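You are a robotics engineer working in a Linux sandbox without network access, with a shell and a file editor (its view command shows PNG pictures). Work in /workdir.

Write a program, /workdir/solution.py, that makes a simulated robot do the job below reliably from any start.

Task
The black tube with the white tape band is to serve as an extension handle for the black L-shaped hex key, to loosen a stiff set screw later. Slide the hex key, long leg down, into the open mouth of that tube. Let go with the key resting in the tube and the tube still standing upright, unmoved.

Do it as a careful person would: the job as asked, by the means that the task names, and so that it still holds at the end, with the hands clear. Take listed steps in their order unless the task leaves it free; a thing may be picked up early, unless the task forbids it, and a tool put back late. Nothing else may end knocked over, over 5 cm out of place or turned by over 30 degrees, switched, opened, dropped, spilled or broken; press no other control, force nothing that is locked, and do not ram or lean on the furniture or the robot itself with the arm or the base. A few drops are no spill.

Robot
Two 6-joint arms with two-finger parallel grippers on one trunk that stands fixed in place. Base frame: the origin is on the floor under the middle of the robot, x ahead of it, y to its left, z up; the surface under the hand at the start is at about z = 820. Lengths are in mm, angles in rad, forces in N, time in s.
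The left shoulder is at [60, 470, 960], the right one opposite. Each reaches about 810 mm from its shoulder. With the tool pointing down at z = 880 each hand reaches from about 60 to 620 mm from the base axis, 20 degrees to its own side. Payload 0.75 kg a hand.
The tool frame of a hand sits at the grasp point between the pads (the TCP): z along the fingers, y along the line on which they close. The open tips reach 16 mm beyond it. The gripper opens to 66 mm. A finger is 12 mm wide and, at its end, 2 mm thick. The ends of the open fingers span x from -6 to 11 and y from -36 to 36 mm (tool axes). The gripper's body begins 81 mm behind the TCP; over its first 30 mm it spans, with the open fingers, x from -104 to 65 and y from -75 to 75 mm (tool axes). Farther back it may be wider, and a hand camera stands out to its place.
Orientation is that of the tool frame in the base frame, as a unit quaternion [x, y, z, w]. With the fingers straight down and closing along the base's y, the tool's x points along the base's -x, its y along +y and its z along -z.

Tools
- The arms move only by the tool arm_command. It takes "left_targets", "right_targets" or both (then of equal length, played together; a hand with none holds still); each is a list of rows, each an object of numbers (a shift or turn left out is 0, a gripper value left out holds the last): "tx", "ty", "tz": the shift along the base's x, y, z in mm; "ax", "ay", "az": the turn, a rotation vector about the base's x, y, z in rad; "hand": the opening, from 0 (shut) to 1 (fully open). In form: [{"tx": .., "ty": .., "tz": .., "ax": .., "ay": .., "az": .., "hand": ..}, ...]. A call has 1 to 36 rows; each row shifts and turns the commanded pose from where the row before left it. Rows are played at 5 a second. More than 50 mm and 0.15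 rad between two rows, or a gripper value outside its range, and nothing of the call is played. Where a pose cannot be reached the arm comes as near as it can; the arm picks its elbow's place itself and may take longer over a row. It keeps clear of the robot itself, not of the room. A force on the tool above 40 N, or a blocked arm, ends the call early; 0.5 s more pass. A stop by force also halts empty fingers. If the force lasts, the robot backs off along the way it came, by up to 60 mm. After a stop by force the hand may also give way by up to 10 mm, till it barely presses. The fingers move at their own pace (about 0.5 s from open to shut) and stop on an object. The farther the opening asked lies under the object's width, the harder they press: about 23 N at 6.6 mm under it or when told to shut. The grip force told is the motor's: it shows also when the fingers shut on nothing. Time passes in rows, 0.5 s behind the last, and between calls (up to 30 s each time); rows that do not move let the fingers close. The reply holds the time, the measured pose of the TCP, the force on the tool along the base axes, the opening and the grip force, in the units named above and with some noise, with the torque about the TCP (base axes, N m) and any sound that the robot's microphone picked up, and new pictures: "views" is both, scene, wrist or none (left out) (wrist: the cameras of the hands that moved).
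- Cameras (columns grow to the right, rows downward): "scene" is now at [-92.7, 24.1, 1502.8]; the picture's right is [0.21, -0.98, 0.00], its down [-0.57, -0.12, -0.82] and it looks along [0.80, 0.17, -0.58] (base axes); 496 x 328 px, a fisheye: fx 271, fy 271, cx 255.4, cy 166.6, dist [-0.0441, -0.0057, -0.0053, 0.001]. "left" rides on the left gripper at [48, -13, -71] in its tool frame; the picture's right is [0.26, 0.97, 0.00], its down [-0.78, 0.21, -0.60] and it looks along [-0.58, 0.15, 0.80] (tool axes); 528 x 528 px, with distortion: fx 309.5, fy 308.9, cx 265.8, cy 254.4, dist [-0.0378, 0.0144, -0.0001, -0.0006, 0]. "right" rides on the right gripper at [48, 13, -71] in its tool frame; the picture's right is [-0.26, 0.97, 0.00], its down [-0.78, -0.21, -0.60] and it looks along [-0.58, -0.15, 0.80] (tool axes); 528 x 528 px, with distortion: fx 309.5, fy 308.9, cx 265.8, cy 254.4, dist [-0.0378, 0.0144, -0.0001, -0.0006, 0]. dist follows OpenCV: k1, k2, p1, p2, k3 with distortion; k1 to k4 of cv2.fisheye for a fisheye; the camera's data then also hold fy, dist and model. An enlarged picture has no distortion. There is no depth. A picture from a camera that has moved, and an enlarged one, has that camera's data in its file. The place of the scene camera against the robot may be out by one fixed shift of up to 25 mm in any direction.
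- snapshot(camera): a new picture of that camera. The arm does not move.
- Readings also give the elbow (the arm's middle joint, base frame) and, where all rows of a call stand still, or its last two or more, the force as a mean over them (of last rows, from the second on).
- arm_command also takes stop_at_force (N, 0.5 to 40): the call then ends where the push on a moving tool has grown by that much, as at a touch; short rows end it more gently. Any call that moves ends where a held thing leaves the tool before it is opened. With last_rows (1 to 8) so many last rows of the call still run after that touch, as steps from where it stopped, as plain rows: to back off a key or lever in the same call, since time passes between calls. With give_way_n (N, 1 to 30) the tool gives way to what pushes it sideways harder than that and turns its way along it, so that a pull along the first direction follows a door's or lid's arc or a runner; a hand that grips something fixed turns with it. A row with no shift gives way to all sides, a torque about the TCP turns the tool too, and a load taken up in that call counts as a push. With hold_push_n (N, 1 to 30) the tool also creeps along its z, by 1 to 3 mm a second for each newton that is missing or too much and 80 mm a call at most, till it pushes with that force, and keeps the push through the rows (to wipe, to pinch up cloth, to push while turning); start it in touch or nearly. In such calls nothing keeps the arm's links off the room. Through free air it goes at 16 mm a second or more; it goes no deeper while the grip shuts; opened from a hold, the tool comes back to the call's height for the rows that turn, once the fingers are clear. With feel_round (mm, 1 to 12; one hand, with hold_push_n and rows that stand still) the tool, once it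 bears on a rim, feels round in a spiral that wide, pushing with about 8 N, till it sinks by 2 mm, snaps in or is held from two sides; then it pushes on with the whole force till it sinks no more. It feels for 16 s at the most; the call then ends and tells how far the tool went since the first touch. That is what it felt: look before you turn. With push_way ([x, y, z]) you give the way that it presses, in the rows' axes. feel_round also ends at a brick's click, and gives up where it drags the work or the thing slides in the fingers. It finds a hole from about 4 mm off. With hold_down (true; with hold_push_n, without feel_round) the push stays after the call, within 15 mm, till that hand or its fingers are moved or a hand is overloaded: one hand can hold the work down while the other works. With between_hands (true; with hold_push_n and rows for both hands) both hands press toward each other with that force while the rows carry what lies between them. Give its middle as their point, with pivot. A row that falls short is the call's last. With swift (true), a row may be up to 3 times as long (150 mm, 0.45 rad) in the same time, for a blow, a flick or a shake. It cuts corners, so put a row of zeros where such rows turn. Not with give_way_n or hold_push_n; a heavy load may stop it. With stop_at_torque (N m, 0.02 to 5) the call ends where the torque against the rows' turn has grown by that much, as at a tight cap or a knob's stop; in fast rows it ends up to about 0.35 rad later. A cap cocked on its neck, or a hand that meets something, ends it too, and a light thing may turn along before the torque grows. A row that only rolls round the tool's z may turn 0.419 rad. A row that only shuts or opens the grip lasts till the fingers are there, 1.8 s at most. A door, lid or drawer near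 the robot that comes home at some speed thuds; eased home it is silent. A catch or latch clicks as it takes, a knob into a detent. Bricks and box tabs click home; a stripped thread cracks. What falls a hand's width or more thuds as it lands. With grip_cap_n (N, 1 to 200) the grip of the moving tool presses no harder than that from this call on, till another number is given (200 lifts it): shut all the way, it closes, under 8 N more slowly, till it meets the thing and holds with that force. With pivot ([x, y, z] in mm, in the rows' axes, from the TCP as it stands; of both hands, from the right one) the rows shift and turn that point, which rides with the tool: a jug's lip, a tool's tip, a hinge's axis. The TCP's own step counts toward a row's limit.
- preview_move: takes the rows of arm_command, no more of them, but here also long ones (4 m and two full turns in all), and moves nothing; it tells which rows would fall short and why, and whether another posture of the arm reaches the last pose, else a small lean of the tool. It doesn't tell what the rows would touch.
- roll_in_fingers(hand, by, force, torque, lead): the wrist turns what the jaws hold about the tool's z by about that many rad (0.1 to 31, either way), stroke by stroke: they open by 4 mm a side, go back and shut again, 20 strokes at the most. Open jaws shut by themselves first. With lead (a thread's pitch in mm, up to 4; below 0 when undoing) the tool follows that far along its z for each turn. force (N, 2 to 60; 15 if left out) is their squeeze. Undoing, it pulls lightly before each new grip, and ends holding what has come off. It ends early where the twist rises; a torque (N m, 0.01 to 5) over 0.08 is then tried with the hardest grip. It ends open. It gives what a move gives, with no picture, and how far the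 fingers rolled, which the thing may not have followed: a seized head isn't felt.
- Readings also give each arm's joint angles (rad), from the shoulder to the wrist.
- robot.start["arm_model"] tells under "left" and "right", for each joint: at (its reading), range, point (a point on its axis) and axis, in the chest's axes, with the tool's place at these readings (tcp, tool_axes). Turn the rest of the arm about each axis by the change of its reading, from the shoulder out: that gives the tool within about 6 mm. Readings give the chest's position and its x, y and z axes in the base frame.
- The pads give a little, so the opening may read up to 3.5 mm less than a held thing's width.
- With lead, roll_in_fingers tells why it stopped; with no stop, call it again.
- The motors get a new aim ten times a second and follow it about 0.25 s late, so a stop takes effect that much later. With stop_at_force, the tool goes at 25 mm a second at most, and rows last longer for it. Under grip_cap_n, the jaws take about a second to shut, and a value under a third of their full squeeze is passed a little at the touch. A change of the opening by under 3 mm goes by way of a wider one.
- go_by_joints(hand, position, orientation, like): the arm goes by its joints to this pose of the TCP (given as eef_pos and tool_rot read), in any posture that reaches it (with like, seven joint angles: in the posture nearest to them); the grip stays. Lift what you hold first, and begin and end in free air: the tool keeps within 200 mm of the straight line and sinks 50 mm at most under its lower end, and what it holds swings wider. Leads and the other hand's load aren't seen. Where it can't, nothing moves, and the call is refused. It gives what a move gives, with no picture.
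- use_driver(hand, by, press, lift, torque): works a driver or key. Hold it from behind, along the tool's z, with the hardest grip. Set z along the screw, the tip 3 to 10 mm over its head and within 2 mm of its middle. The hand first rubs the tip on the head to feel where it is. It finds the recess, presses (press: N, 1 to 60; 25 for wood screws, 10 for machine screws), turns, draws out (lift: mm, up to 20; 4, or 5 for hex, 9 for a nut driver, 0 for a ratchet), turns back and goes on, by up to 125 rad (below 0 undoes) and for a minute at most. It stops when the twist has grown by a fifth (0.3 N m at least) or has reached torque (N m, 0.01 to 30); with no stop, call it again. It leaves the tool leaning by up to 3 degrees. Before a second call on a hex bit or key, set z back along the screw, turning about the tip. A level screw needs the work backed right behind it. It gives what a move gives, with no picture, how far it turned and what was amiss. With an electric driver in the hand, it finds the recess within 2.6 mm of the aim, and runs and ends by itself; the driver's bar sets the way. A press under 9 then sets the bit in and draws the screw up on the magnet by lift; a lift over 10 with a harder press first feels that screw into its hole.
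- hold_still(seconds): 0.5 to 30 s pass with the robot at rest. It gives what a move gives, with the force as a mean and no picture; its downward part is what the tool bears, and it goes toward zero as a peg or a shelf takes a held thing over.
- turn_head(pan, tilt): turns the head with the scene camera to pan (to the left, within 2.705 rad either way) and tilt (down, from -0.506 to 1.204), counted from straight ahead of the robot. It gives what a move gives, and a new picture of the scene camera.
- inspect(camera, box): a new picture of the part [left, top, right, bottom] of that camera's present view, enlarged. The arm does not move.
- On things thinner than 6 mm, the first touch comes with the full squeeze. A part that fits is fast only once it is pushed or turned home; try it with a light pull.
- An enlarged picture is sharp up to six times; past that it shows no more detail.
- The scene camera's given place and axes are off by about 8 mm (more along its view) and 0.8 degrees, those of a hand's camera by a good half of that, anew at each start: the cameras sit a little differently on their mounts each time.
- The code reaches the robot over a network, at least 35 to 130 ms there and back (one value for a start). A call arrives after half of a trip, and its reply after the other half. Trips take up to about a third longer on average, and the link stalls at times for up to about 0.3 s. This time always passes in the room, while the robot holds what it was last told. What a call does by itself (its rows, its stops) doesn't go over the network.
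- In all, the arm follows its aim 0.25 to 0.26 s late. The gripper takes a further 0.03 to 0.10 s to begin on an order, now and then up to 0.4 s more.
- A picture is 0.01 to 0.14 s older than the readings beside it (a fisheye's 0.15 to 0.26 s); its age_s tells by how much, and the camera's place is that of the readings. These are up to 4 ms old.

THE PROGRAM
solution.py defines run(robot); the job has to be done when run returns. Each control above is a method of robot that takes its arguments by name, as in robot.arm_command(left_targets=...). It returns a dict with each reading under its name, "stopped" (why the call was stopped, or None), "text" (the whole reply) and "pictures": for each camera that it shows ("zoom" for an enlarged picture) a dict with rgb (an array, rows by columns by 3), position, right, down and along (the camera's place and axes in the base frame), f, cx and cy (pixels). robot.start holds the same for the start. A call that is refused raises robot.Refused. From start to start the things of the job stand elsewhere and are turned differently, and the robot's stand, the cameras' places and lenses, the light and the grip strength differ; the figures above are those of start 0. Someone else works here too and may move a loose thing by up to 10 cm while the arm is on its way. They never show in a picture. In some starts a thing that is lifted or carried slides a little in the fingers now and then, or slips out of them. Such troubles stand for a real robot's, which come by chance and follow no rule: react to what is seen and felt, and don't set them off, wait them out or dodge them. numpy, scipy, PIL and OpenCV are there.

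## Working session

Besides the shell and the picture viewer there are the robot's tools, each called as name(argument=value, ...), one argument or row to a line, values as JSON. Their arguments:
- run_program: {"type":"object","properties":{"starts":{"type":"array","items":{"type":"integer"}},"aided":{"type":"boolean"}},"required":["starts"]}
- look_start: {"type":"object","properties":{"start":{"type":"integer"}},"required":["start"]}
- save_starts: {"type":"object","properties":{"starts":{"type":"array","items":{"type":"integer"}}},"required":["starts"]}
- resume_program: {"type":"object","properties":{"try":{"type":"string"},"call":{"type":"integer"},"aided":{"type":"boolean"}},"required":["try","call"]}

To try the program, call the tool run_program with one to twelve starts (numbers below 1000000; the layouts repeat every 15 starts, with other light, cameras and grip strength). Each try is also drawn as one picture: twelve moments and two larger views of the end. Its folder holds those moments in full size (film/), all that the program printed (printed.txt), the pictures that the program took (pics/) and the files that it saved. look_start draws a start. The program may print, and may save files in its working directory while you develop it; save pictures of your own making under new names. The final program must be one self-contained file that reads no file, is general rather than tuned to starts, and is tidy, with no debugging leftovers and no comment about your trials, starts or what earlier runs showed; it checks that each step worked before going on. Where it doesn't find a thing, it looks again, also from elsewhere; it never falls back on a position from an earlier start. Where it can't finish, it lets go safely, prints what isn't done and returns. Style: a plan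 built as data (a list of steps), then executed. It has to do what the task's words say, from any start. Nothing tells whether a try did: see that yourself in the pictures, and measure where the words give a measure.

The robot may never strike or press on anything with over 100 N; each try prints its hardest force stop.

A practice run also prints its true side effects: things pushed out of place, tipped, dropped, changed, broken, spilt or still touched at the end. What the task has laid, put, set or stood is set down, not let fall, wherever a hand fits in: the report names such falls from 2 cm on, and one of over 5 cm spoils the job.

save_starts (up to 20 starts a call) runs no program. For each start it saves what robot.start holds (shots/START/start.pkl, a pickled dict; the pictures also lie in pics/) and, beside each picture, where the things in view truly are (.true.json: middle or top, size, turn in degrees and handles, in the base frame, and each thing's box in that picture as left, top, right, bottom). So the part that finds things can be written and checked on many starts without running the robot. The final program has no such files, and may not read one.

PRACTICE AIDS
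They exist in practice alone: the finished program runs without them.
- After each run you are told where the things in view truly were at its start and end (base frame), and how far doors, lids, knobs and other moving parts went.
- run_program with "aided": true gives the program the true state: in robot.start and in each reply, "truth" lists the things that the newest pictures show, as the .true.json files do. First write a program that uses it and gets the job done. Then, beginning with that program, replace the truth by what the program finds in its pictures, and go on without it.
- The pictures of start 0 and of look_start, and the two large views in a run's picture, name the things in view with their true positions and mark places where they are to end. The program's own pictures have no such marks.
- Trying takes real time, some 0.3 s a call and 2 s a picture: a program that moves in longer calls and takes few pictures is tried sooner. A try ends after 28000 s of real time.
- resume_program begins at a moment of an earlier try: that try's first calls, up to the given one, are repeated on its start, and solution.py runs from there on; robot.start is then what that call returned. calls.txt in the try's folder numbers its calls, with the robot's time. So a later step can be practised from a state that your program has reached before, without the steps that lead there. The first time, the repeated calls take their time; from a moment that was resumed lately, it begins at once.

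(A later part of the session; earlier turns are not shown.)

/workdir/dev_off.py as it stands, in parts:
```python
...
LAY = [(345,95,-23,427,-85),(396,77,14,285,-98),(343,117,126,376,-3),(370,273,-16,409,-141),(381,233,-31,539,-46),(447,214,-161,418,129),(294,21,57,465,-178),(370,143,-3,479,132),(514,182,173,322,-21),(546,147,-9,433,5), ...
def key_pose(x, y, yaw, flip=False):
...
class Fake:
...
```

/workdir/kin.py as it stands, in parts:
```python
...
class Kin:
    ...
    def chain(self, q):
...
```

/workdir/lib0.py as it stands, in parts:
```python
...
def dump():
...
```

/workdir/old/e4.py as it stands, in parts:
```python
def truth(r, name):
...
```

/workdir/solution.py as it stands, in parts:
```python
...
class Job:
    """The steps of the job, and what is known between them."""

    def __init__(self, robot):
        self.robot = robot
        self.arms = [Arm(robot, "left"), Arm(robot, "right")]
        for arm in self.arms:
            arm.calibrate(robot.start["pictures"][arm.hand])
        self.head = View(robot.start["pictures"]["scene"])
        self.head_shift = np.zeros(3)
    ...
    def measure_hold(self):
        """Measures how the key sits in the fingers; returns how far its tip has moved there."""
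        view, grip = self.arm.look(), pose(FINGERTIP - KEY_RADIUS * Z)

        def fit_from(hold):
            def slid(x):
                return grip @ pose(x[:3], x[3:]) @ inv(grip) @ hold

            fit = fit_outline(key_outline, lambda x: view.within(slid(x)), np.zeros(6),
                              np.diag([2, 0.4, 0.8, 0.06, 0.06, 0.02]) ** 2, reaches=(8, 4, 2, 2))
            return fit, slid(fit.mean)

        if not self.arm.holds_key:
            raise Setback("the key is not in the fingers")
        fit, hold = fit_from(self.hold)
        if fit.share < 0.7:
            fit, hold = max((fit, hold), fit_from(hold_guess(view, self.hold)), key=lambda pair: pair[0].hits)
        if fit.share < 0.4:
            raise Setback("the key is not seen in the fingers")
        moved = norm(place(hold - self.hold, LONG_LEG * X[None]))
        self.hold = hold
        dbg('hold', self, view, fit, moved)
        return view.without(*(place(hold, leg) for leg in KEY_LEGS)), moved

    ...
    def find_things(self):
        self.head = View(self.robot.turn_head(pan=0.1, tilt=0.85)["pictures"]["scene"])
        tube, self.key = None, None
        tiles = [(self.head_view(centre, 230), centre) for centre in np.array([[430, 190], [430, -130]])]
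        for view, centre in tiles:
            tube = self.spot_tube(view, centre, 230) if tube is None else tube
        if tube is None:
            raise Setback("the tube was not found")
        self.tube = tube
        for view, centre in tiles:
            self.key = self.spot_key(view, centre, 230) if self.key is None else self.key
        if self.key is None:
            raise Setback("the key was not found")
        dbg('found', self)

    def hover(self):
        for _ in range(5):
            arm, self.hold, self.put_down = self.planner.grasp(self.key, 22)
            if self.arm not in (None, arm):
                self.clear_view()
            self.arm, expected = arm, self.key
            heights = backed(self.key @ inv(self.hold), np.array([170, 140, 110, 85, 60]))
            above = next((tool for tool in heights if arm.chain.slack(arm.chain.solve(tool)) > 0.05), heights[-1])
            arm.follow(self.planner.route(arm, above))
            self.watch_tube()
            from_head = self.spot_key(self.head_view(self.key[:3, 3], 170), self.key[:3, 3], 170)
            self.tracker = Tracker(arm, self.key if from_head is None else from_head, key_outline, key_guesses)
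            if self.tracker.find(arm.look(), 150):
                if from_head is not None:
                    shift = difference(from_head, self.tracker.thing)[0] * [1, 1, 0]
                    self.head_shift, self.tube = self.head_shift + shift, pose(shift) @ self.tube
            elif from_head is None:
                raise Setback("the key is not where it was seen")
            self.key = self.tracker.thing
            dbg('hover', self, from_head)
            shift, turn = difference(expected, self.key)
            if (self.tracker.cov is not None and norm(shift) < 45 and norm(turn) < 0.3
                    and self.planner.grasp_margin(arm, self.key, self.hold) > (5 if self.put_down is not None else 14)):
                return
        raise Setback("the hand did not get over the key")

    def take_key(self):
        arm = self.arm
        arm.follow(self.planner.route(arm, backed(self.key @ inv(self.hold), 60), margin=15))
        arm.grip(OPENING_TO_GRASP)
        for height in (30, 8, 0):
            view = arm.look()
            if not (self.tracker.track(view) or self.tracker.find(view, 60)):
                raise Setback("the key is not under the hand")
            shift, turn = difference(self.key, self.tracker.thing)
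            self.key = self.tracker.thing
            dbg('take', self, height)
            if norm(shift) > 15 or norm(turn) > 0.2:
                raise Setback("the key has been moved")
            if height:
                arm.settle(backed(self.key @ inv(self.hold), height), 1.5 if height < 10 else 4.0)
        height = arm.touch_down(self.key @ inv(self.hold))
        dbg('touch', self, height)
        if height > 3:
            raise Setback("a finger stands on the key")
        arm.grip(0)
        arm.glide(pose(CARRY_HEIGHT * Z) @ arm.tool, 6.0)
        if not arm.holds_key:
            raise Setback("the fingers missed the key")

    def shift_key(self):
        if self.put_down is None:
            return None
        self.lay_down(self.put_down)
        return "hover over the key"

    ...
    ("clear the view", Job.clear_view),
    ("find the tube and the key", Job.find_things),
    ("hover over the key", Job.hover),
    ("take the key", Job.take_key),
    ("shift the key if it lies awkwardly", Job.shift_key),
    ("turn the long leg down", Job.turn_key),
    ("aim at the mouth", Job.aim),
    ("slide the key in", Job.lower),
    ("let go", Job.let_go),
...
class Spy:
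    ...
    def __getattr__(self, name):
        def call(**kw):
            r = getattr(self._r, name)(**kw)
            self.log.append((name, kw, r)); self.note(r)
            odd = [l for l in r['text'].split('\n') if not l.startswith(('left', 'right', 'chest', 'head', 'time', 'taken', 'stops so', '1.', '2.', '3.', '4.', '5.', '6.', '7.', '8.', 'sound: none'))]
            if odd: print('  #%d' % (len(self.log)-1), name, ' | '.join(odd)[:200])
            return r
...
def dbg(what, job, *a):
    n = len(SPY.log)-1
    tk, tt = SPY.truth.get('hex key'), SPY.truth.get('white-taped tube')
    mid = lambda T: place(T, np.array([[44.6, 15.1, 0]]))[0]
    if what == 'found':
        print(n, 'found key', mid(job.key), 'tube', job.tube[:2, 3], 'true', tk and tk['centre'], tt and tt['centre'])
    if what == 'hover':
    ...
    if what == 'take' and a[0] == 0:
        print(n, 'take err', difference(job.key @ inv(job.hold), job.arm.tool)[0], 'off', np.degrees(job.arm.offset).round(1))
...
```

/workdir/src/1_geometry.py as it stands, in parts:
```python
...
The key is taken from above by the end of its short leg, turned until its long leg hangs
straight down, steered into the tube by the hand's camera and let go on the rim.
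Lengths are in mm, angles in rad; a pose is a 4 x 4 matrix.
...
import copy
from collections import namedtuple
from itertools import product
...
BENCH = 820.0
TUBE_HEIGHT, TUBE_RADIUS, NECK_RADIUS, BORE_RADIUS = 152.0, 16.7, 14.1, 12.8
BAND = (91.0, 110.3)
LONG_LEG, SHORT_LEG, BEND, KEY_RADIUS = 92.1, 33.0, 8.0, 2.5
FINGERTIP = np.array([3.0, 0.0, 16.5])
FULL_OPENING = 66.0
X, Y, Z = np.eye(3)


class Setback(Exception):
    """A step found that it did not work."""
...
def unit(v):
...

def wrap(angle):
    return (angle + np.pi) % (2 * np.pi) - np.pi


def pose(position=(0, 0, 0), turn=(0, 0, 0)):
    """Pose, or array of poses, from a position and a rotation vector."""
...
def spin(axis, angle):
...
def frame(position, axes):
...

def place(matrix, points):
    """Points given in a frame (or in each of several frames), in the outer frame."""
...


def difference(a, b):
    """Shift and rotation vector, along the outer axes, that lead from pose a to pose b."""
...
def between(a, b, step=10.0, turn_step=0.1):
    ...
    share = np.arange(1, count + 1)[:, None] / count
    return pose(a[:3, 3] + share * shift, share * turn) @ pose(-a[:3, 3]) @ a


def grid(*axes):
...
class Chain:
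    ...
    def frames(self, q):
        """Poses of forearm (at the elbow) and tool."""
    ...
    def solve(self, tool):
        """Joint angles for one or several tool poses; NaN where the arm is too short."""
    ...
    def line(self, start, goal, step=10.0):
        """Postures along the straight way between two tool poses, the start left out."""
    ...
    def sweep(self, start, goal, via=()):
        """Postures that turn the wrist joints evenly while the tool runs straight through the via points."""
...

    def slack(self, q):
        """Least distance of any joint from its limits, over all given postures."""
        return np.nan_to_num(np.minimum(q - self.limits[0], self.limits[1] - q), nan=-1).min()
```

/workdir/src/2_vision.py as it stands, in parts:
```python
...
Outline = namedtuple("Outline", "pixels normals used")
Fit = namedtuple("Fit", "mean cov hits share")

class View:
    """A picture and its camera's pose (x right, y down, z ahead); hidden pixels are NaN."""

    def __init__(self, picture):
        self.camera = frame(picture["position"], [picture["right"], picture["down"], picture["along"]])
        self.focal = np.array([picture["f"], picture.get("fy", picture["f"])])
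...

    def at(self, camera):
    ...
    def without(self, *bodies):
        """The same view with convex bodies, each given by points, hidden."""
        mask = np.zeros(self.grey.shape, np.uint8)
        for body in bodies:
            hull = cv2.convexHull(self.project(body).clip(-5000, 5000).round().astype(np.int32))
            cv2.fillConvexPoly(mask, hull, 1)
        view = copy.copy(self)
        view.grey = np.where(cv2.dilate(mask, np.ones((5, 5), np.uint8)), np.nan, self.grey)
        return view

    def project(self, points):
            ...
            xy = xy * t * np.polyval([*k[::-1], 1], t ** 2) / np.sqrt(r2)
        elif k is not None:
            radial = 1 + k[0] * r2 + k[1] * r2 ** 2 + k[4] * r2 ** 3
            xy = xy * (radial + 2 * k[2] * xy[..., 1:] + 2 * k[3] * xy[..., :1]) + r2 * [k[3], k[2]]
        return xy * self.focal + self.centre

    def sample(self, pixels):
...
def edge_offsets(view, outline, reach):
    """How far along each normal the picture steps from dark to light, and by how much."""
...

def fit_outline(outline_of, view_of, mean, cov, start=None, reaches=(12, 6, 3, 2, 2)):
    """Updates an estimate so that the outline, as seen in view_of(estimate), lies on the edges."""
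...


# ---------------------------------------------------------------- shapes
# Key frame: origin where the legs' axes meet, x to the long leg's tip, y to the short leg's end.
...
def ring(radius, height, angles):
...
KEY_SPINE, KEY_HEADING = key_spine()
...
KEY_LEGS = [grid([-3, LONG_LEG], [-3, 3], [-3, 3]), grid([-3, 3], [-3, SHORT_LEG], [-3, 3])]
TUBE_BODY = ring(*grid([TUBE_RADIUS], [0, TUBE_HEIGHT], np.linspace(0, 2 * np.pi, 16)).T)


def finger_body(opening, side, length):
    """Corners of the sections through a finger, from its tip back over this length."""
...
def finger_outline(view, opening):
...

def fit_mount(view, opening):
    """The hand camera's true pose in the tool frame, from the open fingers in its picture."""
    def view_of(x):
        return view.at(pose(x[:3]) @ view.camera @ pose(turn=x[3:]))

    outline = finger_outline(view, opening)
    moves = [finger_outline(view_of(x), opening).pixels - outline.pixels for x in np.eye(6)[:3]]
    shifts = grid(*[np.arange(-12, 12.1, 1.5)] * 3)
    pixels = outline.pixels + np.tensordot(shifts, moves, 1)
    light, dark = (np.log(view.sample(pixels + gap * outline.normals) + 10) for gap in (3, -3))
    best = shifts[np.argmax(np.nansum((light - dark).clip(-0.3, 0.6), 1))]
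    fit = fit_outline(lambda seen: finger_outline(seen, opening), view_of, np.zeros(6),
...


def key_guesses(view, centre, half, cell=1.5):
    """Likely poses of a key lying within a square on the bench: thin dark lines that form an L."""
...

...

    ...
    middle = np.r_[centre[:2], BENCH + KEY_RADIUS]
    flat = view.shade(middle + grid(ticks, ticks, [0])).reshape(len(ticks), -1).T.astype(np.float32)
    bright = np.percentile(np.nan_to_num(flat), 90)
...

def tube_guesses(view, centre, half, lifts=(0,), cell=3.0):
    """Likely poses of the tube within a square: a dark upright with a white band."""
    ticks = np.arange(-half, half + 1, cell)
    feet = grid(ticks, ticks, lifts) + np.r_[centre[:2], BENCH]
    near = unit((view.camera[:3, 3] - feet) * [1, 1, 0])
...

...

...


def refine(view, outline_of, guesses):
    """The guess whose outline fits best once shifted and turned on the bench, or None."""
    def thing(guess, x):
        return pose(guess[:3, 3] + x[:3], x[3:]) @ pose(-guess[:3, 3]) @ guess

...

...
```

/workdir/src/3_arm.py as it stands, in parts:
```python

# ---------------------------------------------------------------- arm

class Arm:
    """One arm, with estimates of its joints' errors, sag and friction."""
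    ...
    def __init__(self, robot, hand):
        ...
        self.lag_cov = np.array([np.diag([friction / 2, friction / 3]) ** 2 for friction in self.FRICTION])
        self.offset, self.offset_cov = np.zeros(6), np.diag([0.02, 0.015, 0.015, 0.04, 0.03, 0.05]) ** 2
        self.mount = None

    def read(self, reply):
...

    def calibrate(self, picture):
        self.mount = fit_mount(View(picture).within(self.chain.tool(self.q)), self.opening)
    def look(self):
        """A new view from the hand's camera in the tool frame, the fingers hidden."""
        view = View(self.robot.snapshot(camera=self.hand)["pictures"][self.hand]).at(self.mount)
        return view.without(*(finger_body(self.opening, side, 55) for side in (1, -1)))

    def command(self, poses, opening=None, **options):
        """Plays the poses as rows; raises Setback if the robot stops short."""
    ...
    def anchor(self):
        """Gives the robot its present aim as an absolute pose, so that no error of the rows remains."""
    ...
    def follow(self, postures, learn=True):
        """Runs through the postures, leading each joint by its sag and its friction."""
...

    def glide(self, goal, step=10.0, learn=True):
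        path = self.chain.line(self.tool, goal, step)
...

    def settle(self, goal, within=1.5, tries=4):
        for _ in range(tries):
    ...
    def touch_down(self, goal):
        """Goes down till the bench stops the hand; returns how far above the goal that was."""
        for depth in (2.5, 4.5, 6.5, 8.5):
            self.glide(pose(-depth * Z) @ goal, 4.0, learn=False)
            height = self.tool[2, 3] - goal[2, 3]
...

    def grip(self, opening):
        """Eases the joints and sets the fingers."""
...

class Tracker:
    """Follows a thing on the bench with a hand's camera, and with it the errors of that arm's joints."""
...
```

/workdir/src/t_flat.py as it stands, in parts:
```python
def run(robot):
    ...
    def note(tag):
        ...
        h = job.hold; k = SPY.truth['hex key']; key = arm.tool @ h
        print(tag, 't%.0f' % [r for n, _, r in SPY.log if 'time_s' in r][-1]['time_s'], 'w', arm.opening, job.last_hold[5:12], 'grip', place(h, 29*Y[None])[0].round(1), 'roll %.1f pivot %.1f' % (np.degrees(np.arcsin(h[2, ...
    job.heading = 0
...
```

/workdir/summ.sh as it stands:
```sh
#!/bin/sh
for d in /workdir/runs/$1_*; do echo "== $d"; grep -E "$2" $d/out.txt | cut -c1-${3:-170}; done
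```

```bash
cd /workdir; ./summ.sh 015 "." 170
```

```text
== /workdir/runs/015_start11
9 found key [312.45  94.57 822.5 ] tube [504.1  -31.26] true [318.0, 104.0, 822.0] [506.0, -20.0, 896.0]
13 hover left direct head hand [313. 108.] tube [504. -18.] true [318.0, 104.0]
setback the key has been moved
24 hover left direct head hand [316.  47.] tube [509. -20.] true [315.0, 46.0]
28 hover left direct head hand [317.  51.] tube [510. -16.] true [315.0, 46.0]
36 take err [-0.62  0.19  7.1 ] off [ 0.  -0.1  0.  -1.1 -0.3  0.5]
37 touch [-0.99 -0.36 -0.32]
42 hold 1.00/66 tip [33.1 92.1 15.6] [33.05  0.06 14.43]
Traceback (most recent call last):
  File "solution.py", line 1085, in run
    _run2(robot)
    ~~~~~^^^^^^^
  File "solution.py", line 1048, in run
    _run(SPY)
    ~~~~^^^^^
  File "solution.py", line 1019, in run
    job.turn_key(); head('back')
    ~~~~~~~~~~~~^^
  File "solution.py", line 951, in turn_key
    raise Setback("the tube is not seen from the hand")
<run_path>.Setback: the tube is not seen from the hand
== /workdir/runs/015_start12
9 found key [474.59  59.11 822.5 ] tube [ 424.19 -198.5 ] true [468.0, 58.0, 822.0] [420.0, -191.0, 896.0]
13 hover left direct head hand [465.  61.] tube [ 413. -195.] true [468.0, 58.0]
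22 take err [-0.45  0.36  6.87] off [-0.1 -0.3  0.5 -0.3 -1.6 -0. ]
23 touch [-1.41 -0.32  0.34]
28 hold 1.00/70 tip [34.8 91.8 13.7] [33.59 -0.26 13.56]
33 first  hold 0.71/50 tip [34.  91.9 11.6] tip [-101.9   71.1] est-true [-0.6 -0.   0.2] tilt 86
39 [106. 115.] True hold 0.70/49 tip [33.8 92.  12. ] tip [-90.5  71.5] est-true [-0.1  0.3  0.1] tilt 88
43 [106.  75.] True hold 0.74/52 tip [33.7 92.  12.4] tip [-59.4  45.4] est-true [-0.1  0.3  0.6] tilt 88
48 [106.   0.] False hold 0.91/64 tip [33.8 92.1 12. ] tip [-0.3 -1.2] est-true [ 0.2 -0.3  0.4] tilt 88
56 [82.  0.] False hold 0.90/63 tip [33.9 92.  11.4] tip [-1.5 -0.5] est-true [ 0.1  0.3 -0.1] tilt 88
62 [54.  0.] True hold 0.77/54 tip [33.8 92.1 11.9] tip [ 1.5 -1.3] est-true [ 0.8 -1.4 -0.1] tilt 89
68 [25.  0.] True hold 0.53/37 tip [33.8 92.1 12.8] tip [ 1.9 -1. ] est-true [ 4.  -2.7 -1.1] tilt 88
Traceback (most recent call last):
  File "solution.py", line 1085, in run
    _run2(robot)
    ~~~~~^^^^^^^
  File "solution.py", line 1048, in run
    _run(SPY)
    ~~~~^^^^^
  File "solution.py", line 1023, in run
    job.steer(RELEASE_GAP); head('seated')
    ~~~~~~~~~^^^^^^^^^^^^^
  File "solution.py", line 962, in steer
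    view, slid = self.measure_hold()
                 ~~~~~~~~~~~~~~~~~^^
  File "solution.py", line 838, in measure_hold
    raise Setback("the key is not seen in the fingers")
<run_path>.Setback: the key is not seen in the fingers
== /workdir/runs/015_start13
9 found key [469.72  55.21 822.5 ] tube [391.68  36.61] true [478.0, 53.0, 822.0] [397.0, 33.0, 896.0]
13 hover left shift head hand [473.  48.] tube [395.  29.] true [478.0, 53.0]
24 take err [-0.9   5.19  5.47] off [-0.3 -0.4 -0.1  3.9 -2.9  0.8]
25 touch [-0.4  -2.59 -3.27]
39 hover left direct head hand [470. 160.] tube [403.  28.] true [464.0, 167.0]
47 take err [ 0.13 -0.5   8.47] off [-0.3 -0.4  0.1  4.2 -3.4  1.1]
48 touch [ 0.48 -0.32 -1.12]
53 hold 1.00/66 tip [32.  92.2 16.9] [32.04  0.12 14.43]
59 first  hold 0.71/47 tip [32.2 92.1 16.1] tip [-18.8 122.1] est-true [0.7 1.5 0.9] tilt 89
65 [106. 115.] True hold 0.76/50 tip [32.2 92.1 16.1] tip [-14.6 115.6] est-true [0.3 1.4 1.3] tilt 89
69 [106.  75.] False hold 0.73/48 tip [32.1 92.1 16.3] tip [-8.5 75.3] est-true [0.3 1.2 1.5] tilt 89
Traceback (most recent call last):
  File "solution.py", line 1085, in run
    _run2(robot)
    ~~~~~^^^^^^^
  File "solution.py", line 1048, in run
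    _run(SPY)
    ~~~~^^^^^
  File "solution.py", line 1020, in run
    job.aim(); head('above')
    ~~~~~~~^^
  File "solution.py", line 971, in aim
    raise Setback("the tube was lost from sight")
<run_path>.Setback: the tube was lost from sight
== /workdir/runs/015_start2
9 found key [357.04 135.31 822.5 ] tube [388.88  12.95] true [343.0, 117.0, 822.0] [376.0, -3.0, 896.0]
13 hover left direct head hand [338. 114.] tube [371.  -7.] true [343.0, 117.0]
21 take err [0.31 0.33 7.47] off [ 0.1 -0.   0.1 -2.3 -1.1  3. ]
22 touch [ 0.49  0.69 -0.08]
27 hold 1.00/70 tip [32.1 92.  15.5] [31.65 -0.09 14.23]
Traceback (most recent call last):
  File "solution.py", line 1085, in run
    _run2(robot)
    ~~~~~^^^^^^^
  File "solution.py", line 1048, in run
    _run(SPY)
    ~~~~^^^^^
  File "solution.py", line 1019, in run
    job.turn_key(); head('back')
    ~~~~~~~~~~~~^^
  File "solution.py", line 942, in turn_key
    raise Setback("the key cannot be lowered into the tube in this hold")
<run_path>.Setback: the key cannot be lowered into the tube in this hold
== /workdir/runs/015_start4
9 found key [364.08 230.24 822.5 ] tube [520.56 -47.19] true [381.0, 233.0, 822.0] [539.0, -46.0, 896.0]
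13 hover left direct head hand [384. 228.] tube [541. -50.] true [381.0, 233.0]
21 take err [0.03 0.52 9.4 ] off [ 0.2  0.  -0.4 -2.6 -0.4 -0.2]
22 touch [ 0.66 -1.04 -2.53]
27 hold 1.00/74 tip [31.7 92.3 18.1] [31.98  0.26 15.2 ]
34 first  hold 0.64/49 tip [31.3 92.1 21.4] tip [-113.4   32.2] est-true [ 1.3 -0.6  1. ] tilt 88
40 [106. 115.] True hold 0.82/62 tip [31.2 92.1 22.5] tip [-106.8   43.6] est-true [ 1.6 -1.3  1.6] tilt 87
44 [106.  75.] True hold 0.78/61 tip [30.5 92.  25.4] tip [-66.9  29.7] est-true [ 2.7 -1.1  0.4] tilt 86
48 [106.   0.] False hold 0.79/62 tip [31.1 92.1 22.8] tip [-3.1  0.4] est-true [ 1.2 -0.1  1.2] tilt 84
55 [82.  0.] False hold 0.78/60 tip [31.2 92.1 22.3] tip [0.4 0.4] est-true [ 1.4 -0.7  0.9] tilt 86
61 [54.  0.] True hold 0.64/49 tip [31.1 92.2 21.8] tip [-0.4 -0. ] est-true [ 0.9 -1.1  1.8] tilt 86
67 [25.  0.] False hold 0.43/33 tip [31.  92.1 23.4] tip [ 0.  -1.1] est-true [ 0.4 -3.   2.8] tilt 86
Traceback (most recent call last):
  File "solution.py", line 1085, in run
    _run2(robot)
    ~~~~~^^^^^^^
  File "solution.py", line 1048, in run
    _run(SPY)
    ~~~~^^^^^
  File "solution.py", line 1023, in run
    job.steer(RELEASE_GAP); head('seated')
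    ~~~~~~~~~^^^^^^^^^^^^^
  File "solution.py", line 962, in steer
    view, slid = self.measure_hold()
                 ~~~~~~~~~~~~~~~~~^^
  File "solution.py", line 838, in measure_hold
    raise Setback("the key is not seen in the fingers")
<run_path>.Setback: the key is not seen in the fingers
```

```bash
cd /workdir; python mont.py 4 400 0.7 $(ls runs/015_start4/pics/*zoom.png | tail -5) $(ls runs/015_start12/pics/*zoom.png | tail -5) $(ls runs/015_start13/pics/*zoom.png | tail -2); cp tmp/m.png tmp/m1.png; python mont.py 4 400 0.7 $(ls runs/015_start4/pics/*left.png | tail -6) $(ls runs/015_start11/pics/*left.png | tail -1) $(ls runs/015_start13/pics/*left.png | tail -1)
```

```text
(no output)
```

View /workdir/tmp/m1.png

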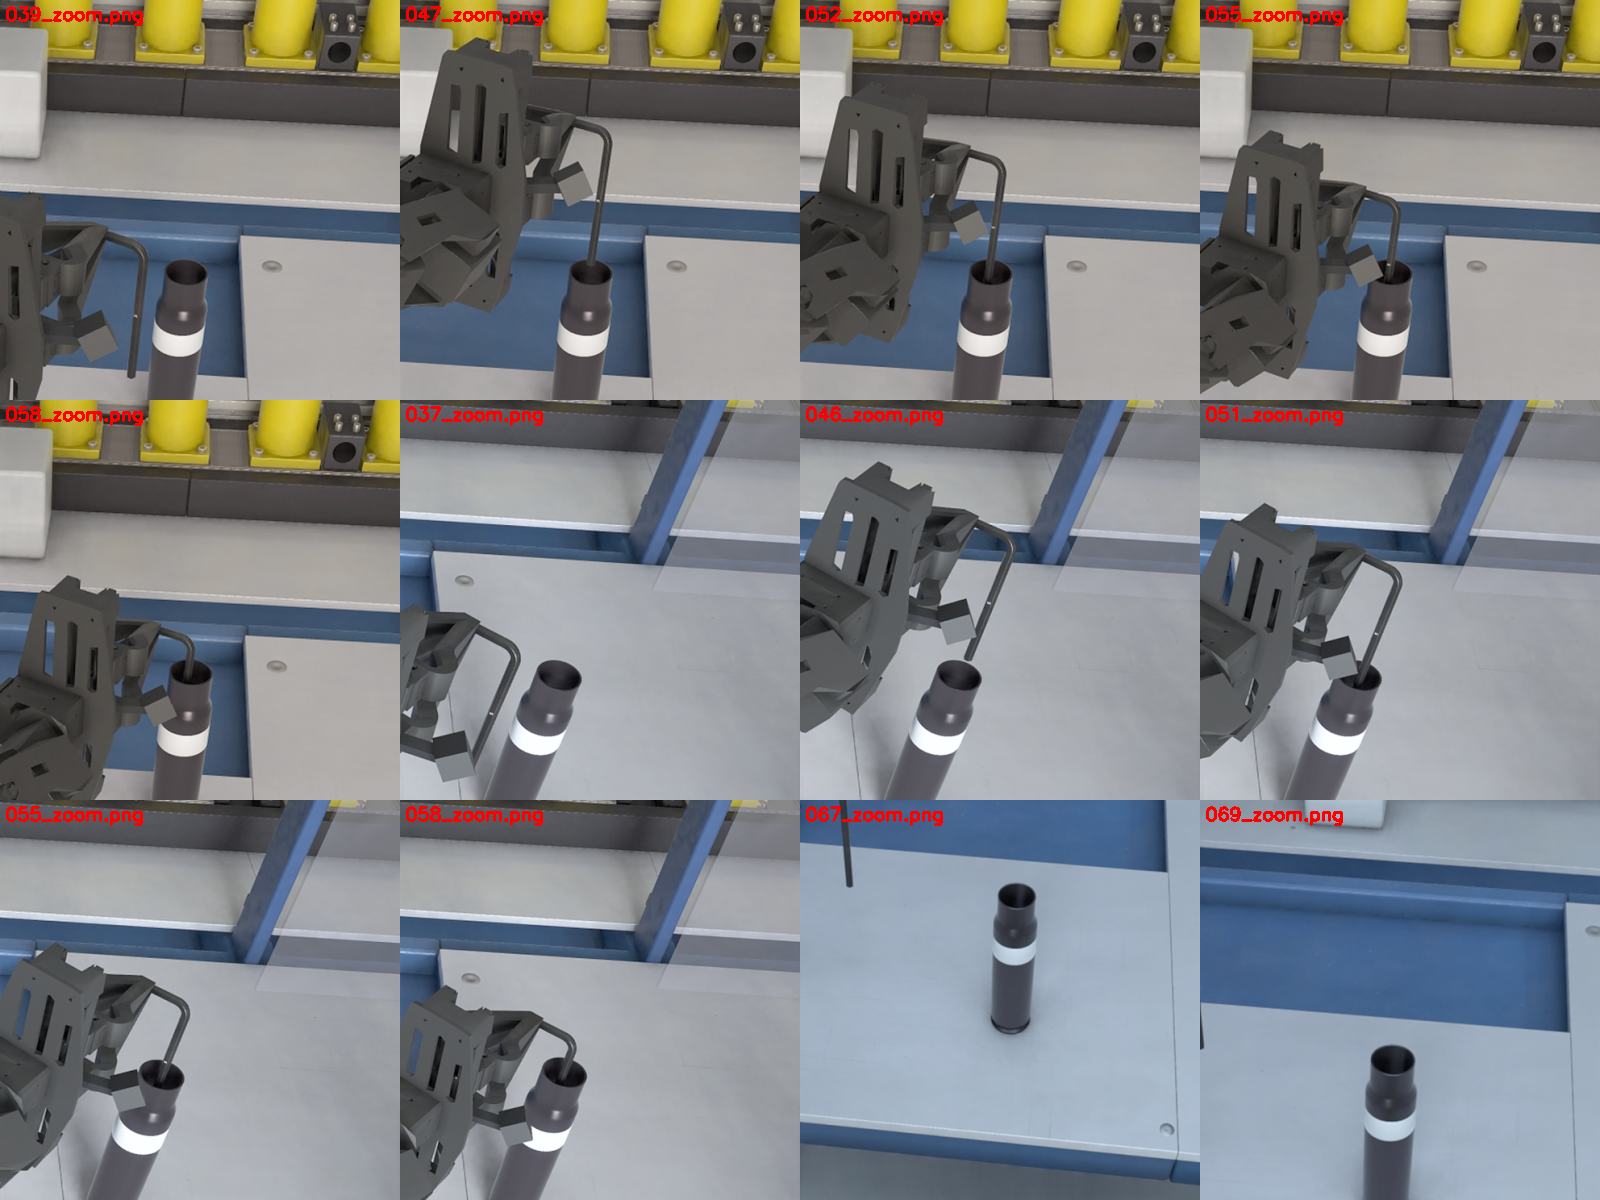

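View /workdir/tmp/m.png

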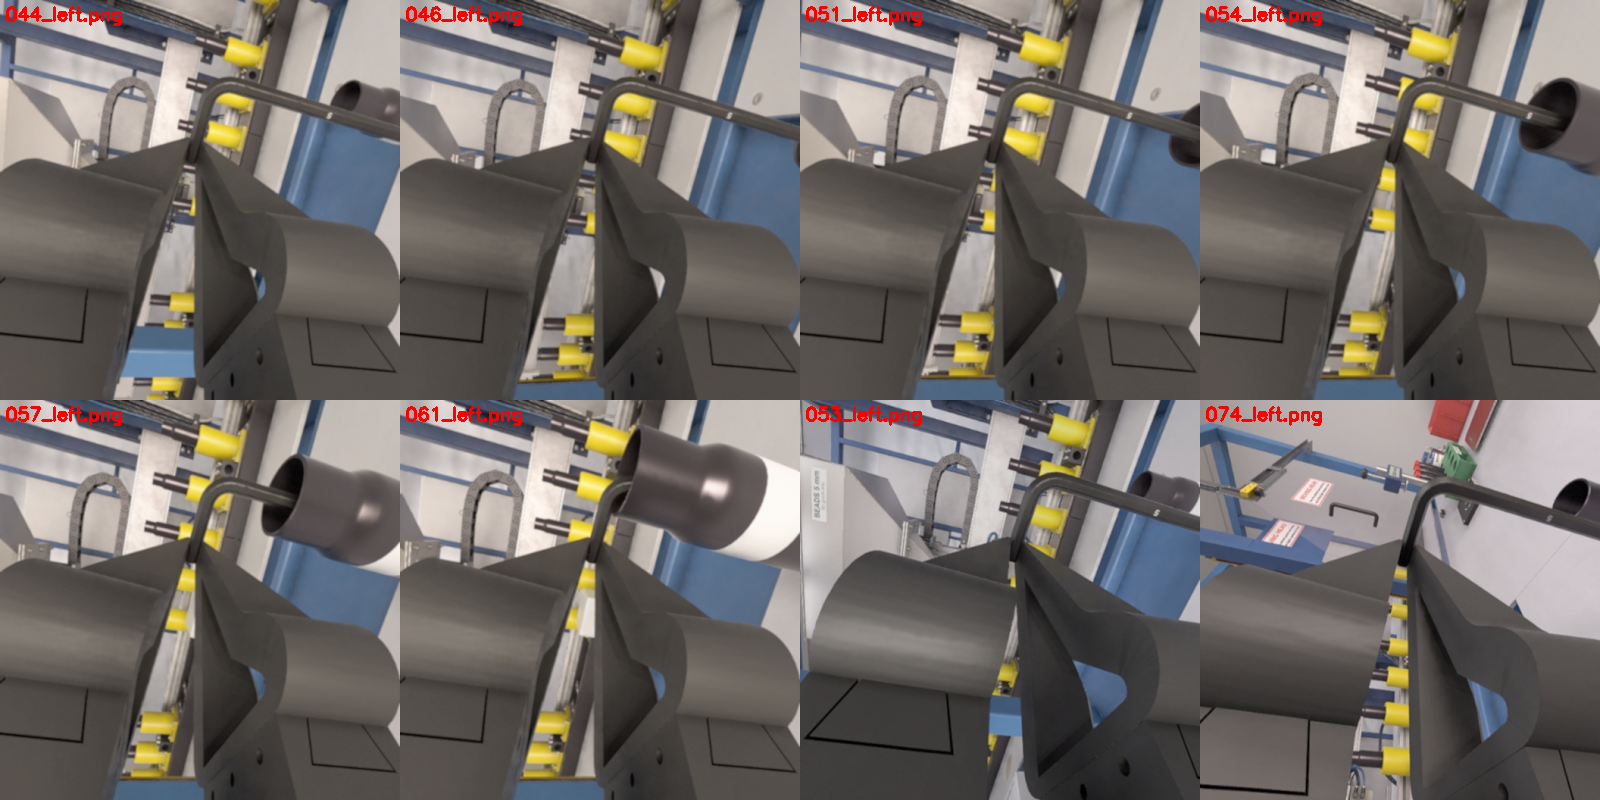

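```bash
cd /workdir; mkdir -p old/v1; cp src/* old/v1/; python - <<'E'
s = open('src/1_geometry.py').read()
s = s.replace('''steered into the tube by the hand's camera and let go on the rim.''', '''steered into the tube by the head's and the hand's camera and let go on the rim.''')
s = s.replace("TUBE_HEIGHT, TUBE_RADIUS, NECK_RADIUS, BORE_RADIUS = 152.0, 16.7, 14.1, 12.8\nBAND = (91.0, 110.3)",
              "TUBE_HEIGHT, TUBE_RADIUS, NECK_START, NECK_RADIUS = 152.0, 16.7, 130.0, 14.1\nBAND = (91.0, 110.3)")
s = s.replace("FULL_OPENING = 66.0\nX, Y, Z = np.eye(3)\n", "FULL_OPENING = 66.0\nX, Y, Z = np.eye(3)\nPINCH = FINGERTIP - KEY_RADIUS * Z\n")
s = s.replace('''def wrap(angle):
    return (angle + np.pi) % (2 * np.pi) - np.pi


''', '')
s = s.replace('''def place(matrix, points):''', '''def nudged(matrix, change, pivot):
    """A pose turned about a pivot and shifted; the change holds the shift, then the rotation vector."""
    return pose(pivot + change[..., :3], change[..., 3:]) @ pose(-pivot) @ matrix


def place(matrix, points):''')
s = s.replace('''    return pose(a[:3, 3] + share * shift, share * turn) @ pose(-a[:3, 3]) @ a''', '''    return nudged(a, share * np.r_[shift, turn], a[:3, 3])''')
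s = s.replace('''    def slack(self, q):
        """Least distance of any joint from its limits, over all given postures."""
        return np.nan_to_num(np.minimum(q - self.limits[0], self.limits[1] - q), nan=-1).min()''',
'''    def slack(self, q, axis=None):
        """Least distance of the joints from their limits; negative if a posture is out of reach."""
        return np.nan_to_num(np.minimum(q - self.limits[0], self.limits[1] - q), nan=-1).min(axis)''')
open('src/1_geometry.py', 'w').write(s)

s = open('src/2_vision.py').read()
s = s.replace('Fit = namedtuple("Fit", "mean cov hits share")', 'Fit = namedtuple("Fit", "mean cov seen hits score")')
s = s.replace('''    def __init__(self, picture):
        self.camera''', '''    def __init__(self, eye, picture):
        self.eye = eye
        self.camera''')
s = s.replace('''        for body in bodies:
            hull = cv2.convexHull(self.project(body).clip(-5000, 5000).round().astype(np.int32))
            cv2.fillConvexPoly(mask, hull, 1)
''', '''        for body in bodies:
            ahead = body[(body - self.camera[:3, 3]) @ self.camera[:3, 2] > 10]
            if len(ahead):
                cv2.fillConvexPoly(mask, cv2.convexHull(self.project(ahead).round().astype(np.int32)), 1)
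''')
s = s.replace('''        elif k is not None:
            radial =''', '''        elif k is not None:
            r2 = np.minimum(r2, 2)
            radial =''')
a, b = s.index('def fit_outline'), s.index('# ---------------------------------------------------------------- shapes')
s = s[:a] + '''def rough_fit(view, outline, moves):
    """Random search for the mix of moves, in standard deviations, that parts dark from light best."""
    def worth(tries):
        pixels = outline.pixels + np.tensordot(tries, moves, 1)
        light, dark = (np.log(view.sample(pixels + gap * outline.normals) + 10) for gap in (2.5, -2.5))
        return np.nansum(((light - dark) / 0.5).clip(-0.3, 1) * outline.used, 1) - 0.7 * (tries ** 2).sum(1)

    rng = np.random.default_rng(0)
    inside = np.isfinite(view.sample(outline.pixels))
    slopes = (moves * outline.normals).sum(2) * inside
    spread = slopes @ slopes.T / max(inside.sum(), 1)
    tries = np.vstack([np.zeros(6), rng.normal(0, 1.2, (int(np.clip(20 * np.trace(spread), 50, 2500)), 6))])
    for pixels in (3.0, 1.5):
        best = tries[np.argsort(-worth(tries))[:8]]
        steps = rng.multivariate_normal(np.zeros(6), inv(4 * np.eye(6) + spread / pixels ** 2), 160)
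        tries = np.vstack([best, best.repeat(20, 0) + steps])
    return tries[np.argmax(worth(tries))]


def fit_outline(outline_of, view_of, cov):
    """The change of pose, of the given covariance, with which the outline in view_of(change) lies on edges."""
    root = np.linalg.cholesky(cov)

    def linearised(x):
        view = view_of(root @ x)
        outline = outline_of(view)
        moved = np.array([outline_of(view_of(root @ (x + step))).pixels for step in 1e-3 * np.eye(6)])
        return view, outline, (moved - outline.pixels) / 1e-3

    x = rough_fit(*linearised(np.zeros(6)))
    for reach in (5, 3, 2):
        view, outline, moves = linearised(x)
        offsets, strength = edge_offsets(view, outline, reach)
        seen = outline.used & np.isfinite(sum(view.sample(outline.pixels + gap * outline.normals) for gap in (3, -3)))
        found = seen & (strength > 3)
        slopes, misfit = (moves * outline.normals).sum(2).T, offsets
        for round_ in range(8):
            scale = max(0.6, reach / (2 + round_))
            weights = 0.5 * found / (1 + (misfit / scale) ** 2) ** 2 / scale ** 2
            inverse = inv(slopes.T @ (slopes * weights[:, None]) + np.eye(6))
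            step = inverse @ (slopes.T @ (weights * offsets) - x)
            misfit = offsets - slopes @ step
        x = x + step
    return Fit(root @ x, root @ inverse @ root.T, seen.sum(), (found & (np.abs(misfit) < 1.2)).sum(),
               found @ np.exp(-misfit ** 2 / 1.5) - x @ x / 2)


def convincing(fit, least_hits, least_share=0.6):
    return fit.hits >= max(least_hits, least_share * fit.seen)


''' + s[b:]
s = s.replace('''TUBE_BODY = ring(*grid([TUBE_RADIUS], [0, TUBE_HEIGHT], np.linspace(0, 2 * np.pi, 16)).T)
''', '''AROUND = np.arange(16) * np.pi / 8
TUBE_BODY = np.vstack([ring(*grid([TUBE_RADIUS], np.linspace(0, NECK_START, 4), AROUND).T),
                       ring(NECK_RADIUS, TUBE_HEIGHT, AROUND)])
HAND_PARTS = [
    grid(np.linspace(-36, 36, 5), np.linspace(-75, 75, 9), [-81, -112]),          # finger rail
    grid(np.linspace(-118, -45, 5), np.linspace(-28, 28, 4), [-95, -125, -160]),  # housing
    grid([36, 52, 68], np.linspace(-28, 28, 4), [-60, -95]),                      # camera
    ring(*grid([50], [-140, -170, -200, -230], AROUND).T),                        # wrist
]
FOREARM = ring(*grid([45], [150, 200, 250, 300], AROUND[::2]).T)
''')
a, b = s.index('def fit_mount'), s.index('def key_guesses')
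s = s[:a] + '''def fit_mount(view, opening):
    """The hand camera's true pose in the tool frame, from the fingers in its picture, or None."""
    def view_of(change):
        return view.at(nudged(view.camera, change, view.camera[:3, 3]))

    fit = fit_outline(lambda seen: finger_outline(seen, opening), view_of,
                      np.diag([4, 4, 4, 0.005, 0.005, 0.005]) ** 2)
    return view_of(fit.mean).camera if convincing(fit, 30, 0.5) else None


''' + s[b:]
s = s[:s.index('\n\ndef refine')]
s = s.replace("def tube_guesses(view, centre, half, lifts=(0,), cell=3.0):", "def tube_guesses(view, centre, half, cell=3.0):").replace("grid(ticks, ticks, lifts)", "grid(ticks, ticks, [0])")
open('src/2_vision.py', 'w').write(s)

s = open('src/3_arm.py').read()
s = s[:s.index('class Tracker')]
s = s.replace('''        self.offset, self.offset_cov = np.zeros(6), np.diag([0.02, 0.015, 0.015, 0.04, 0.03, 0.05]) ** 2
        self.mount = None
''', '''        self.offset, self.last_seen, self.mount = np.zeros(6), self.q, None
        self.view(robot.start["pictures"][hand])
''')
a, b = s.index('    def calibrate'), s.index('    def command')
s = s[:a] + '''    def view(self, picture):
        """A picture of the hand's camera as a view in the tool frame, the fingers hidden."""
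        view = View(self.hand, picture).within(self.chain.tool(self.q))
        if self.mount is None and not self.holds_key:
            self.mount = fit_mount(view, self.opening)
        if self.mount is not None:
            view = view.at(self.mount)
        return view.without(*(finger_body(self.opening, side, 55) for side in (1, -1)))

    def bodies(self):
        """The convex parts of forearm and hand, as points in the base frame."""
        forearm, tool = self.chain.frames(self.posture)
        fingers = [finger_body(self.opening, side, 90) for side in (1, -1)]
        return [place(forearm, FOREARM)] + [place(tool, part) for part in HAND_PARTS + fingers]

''' + s[b:]
a, b = s.index('    def glide'), s.index('    def settle')
s = s[:a] + '''    def glide(self, *goals, step=10.0, learn=True):
        """Goes straight from one tool pose to the next."""
        path = np.vstack([self.chain.line(a, b, step) for a, b in zip((self.tool, *goals), goals)])
        if self.chain.slack(path) < min(self.chain.slack(self.posture), 0) - 0.08:
            raise Setback("the arm cannot follow the way")
        self.follow(path, learn)

''' + s[b:]
s = s.replace("self.glide(pose(-depth * Z) @ goal, 4.0, learn=False)", "self.glide(pose(-depth * Z) @ goal, step=4.0, learn=False)")
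a = s.index('    def grip')
s = s[:a] + '''    def ease(self, press=0.0):
        """Takes the strain out of the joints, but for a slight downward press."""
        self.command([pose(-press * Z) @ self.chain.tool(self.q + self.lag[:, 0])])

    def grip(self, opening):
        self.command([self.told] * 2, opening)


class Belief:
    """One Kalman filter over the errors of the joints, of the head camera and of the things' poses.

    Its parts are the joint offsets of each arm, the correction of the head camera's frame, the
    poses of the tube and of the key, and the hold: the key's pose in the holder's tool frame.
    Changes give a new belief.
    """

    PARTS = ["left", "right", "head", "tube", "key", "hold"]
    OUTLINES = {"tube": tube_outline, "key": key_outline, "hold": key_outline}
    JOINT_SPREAD = [0.02, 0.015, 0.015, 0.04, 0.03, 0.05]
    HEAD_SPREAD = [15, 15, 15, 0.014, 0.014, 0.014]
    PICTURE_SPREAD = [0.3, 0.3, 0.3, 0.003, 0.003, 0.003]

    def __init__(self, arms, head_position):
        self.arms, self.holder = {arm.hand: arm for arm in arms}, None
        self.pivots = {"head": head_position, "hold": PINCH}
        self.values = {"left": np.zeros(6), "right": np.zeros(6), "head": np.eye(4)}
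        self.cov = np.diag(np.r_[self.JOINT_SPREAD, self.JOINT_SPREAD, self.HEAD_SPREAD, np.zeros(18)]) ** 2

    def index(self, part):
        return 6 * self.PARTS.index(part) + np.arange(6)

    def changed(self, **changes):
        belief = copy.copy(self)
        vars(belief).update(changes)
        return belief

    def loosened(self, part, spread):
        cov = self.cov.copy()
        cov[self.index(part), self.index(part)] += np.square(spread)
        return self.changed(cov=cov)

    def forgetting(self, *parts):
        kept = np.repeat([part not in parts for part in self.PARTS], 6)
        return self.changed(cov=self.cov * np.outer(kept, kept),
                            values={part: value for part, value in self.values.items() if part not in parts})

    def placing(self, part, value, spread):
        belief = self.forgetting(part).loosened(part, spread)
        return belief.changed(values={**belief.values, part: value})

    def value(self, part, errors):
        value, change = self.values[part], errors[..., self.index(part)]
        if part in self.arms:
            return value + change
        return nudged(value, change, self.pivots.get(part, value[:3, 3]))

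    def where(self, part, errors=np.zeros(36)):
        """The pose in the base frame of a tool, of the head camera's frame or of a thing."""
        value = self.value(part, errors)
        if part in self.arms:
            return self.arms[part].chain.tool(self.arms[part].q + value)
        return self.where(self.holder, errors) @ value if part == "hold" else value

    def uncluttered(self, view, thing):
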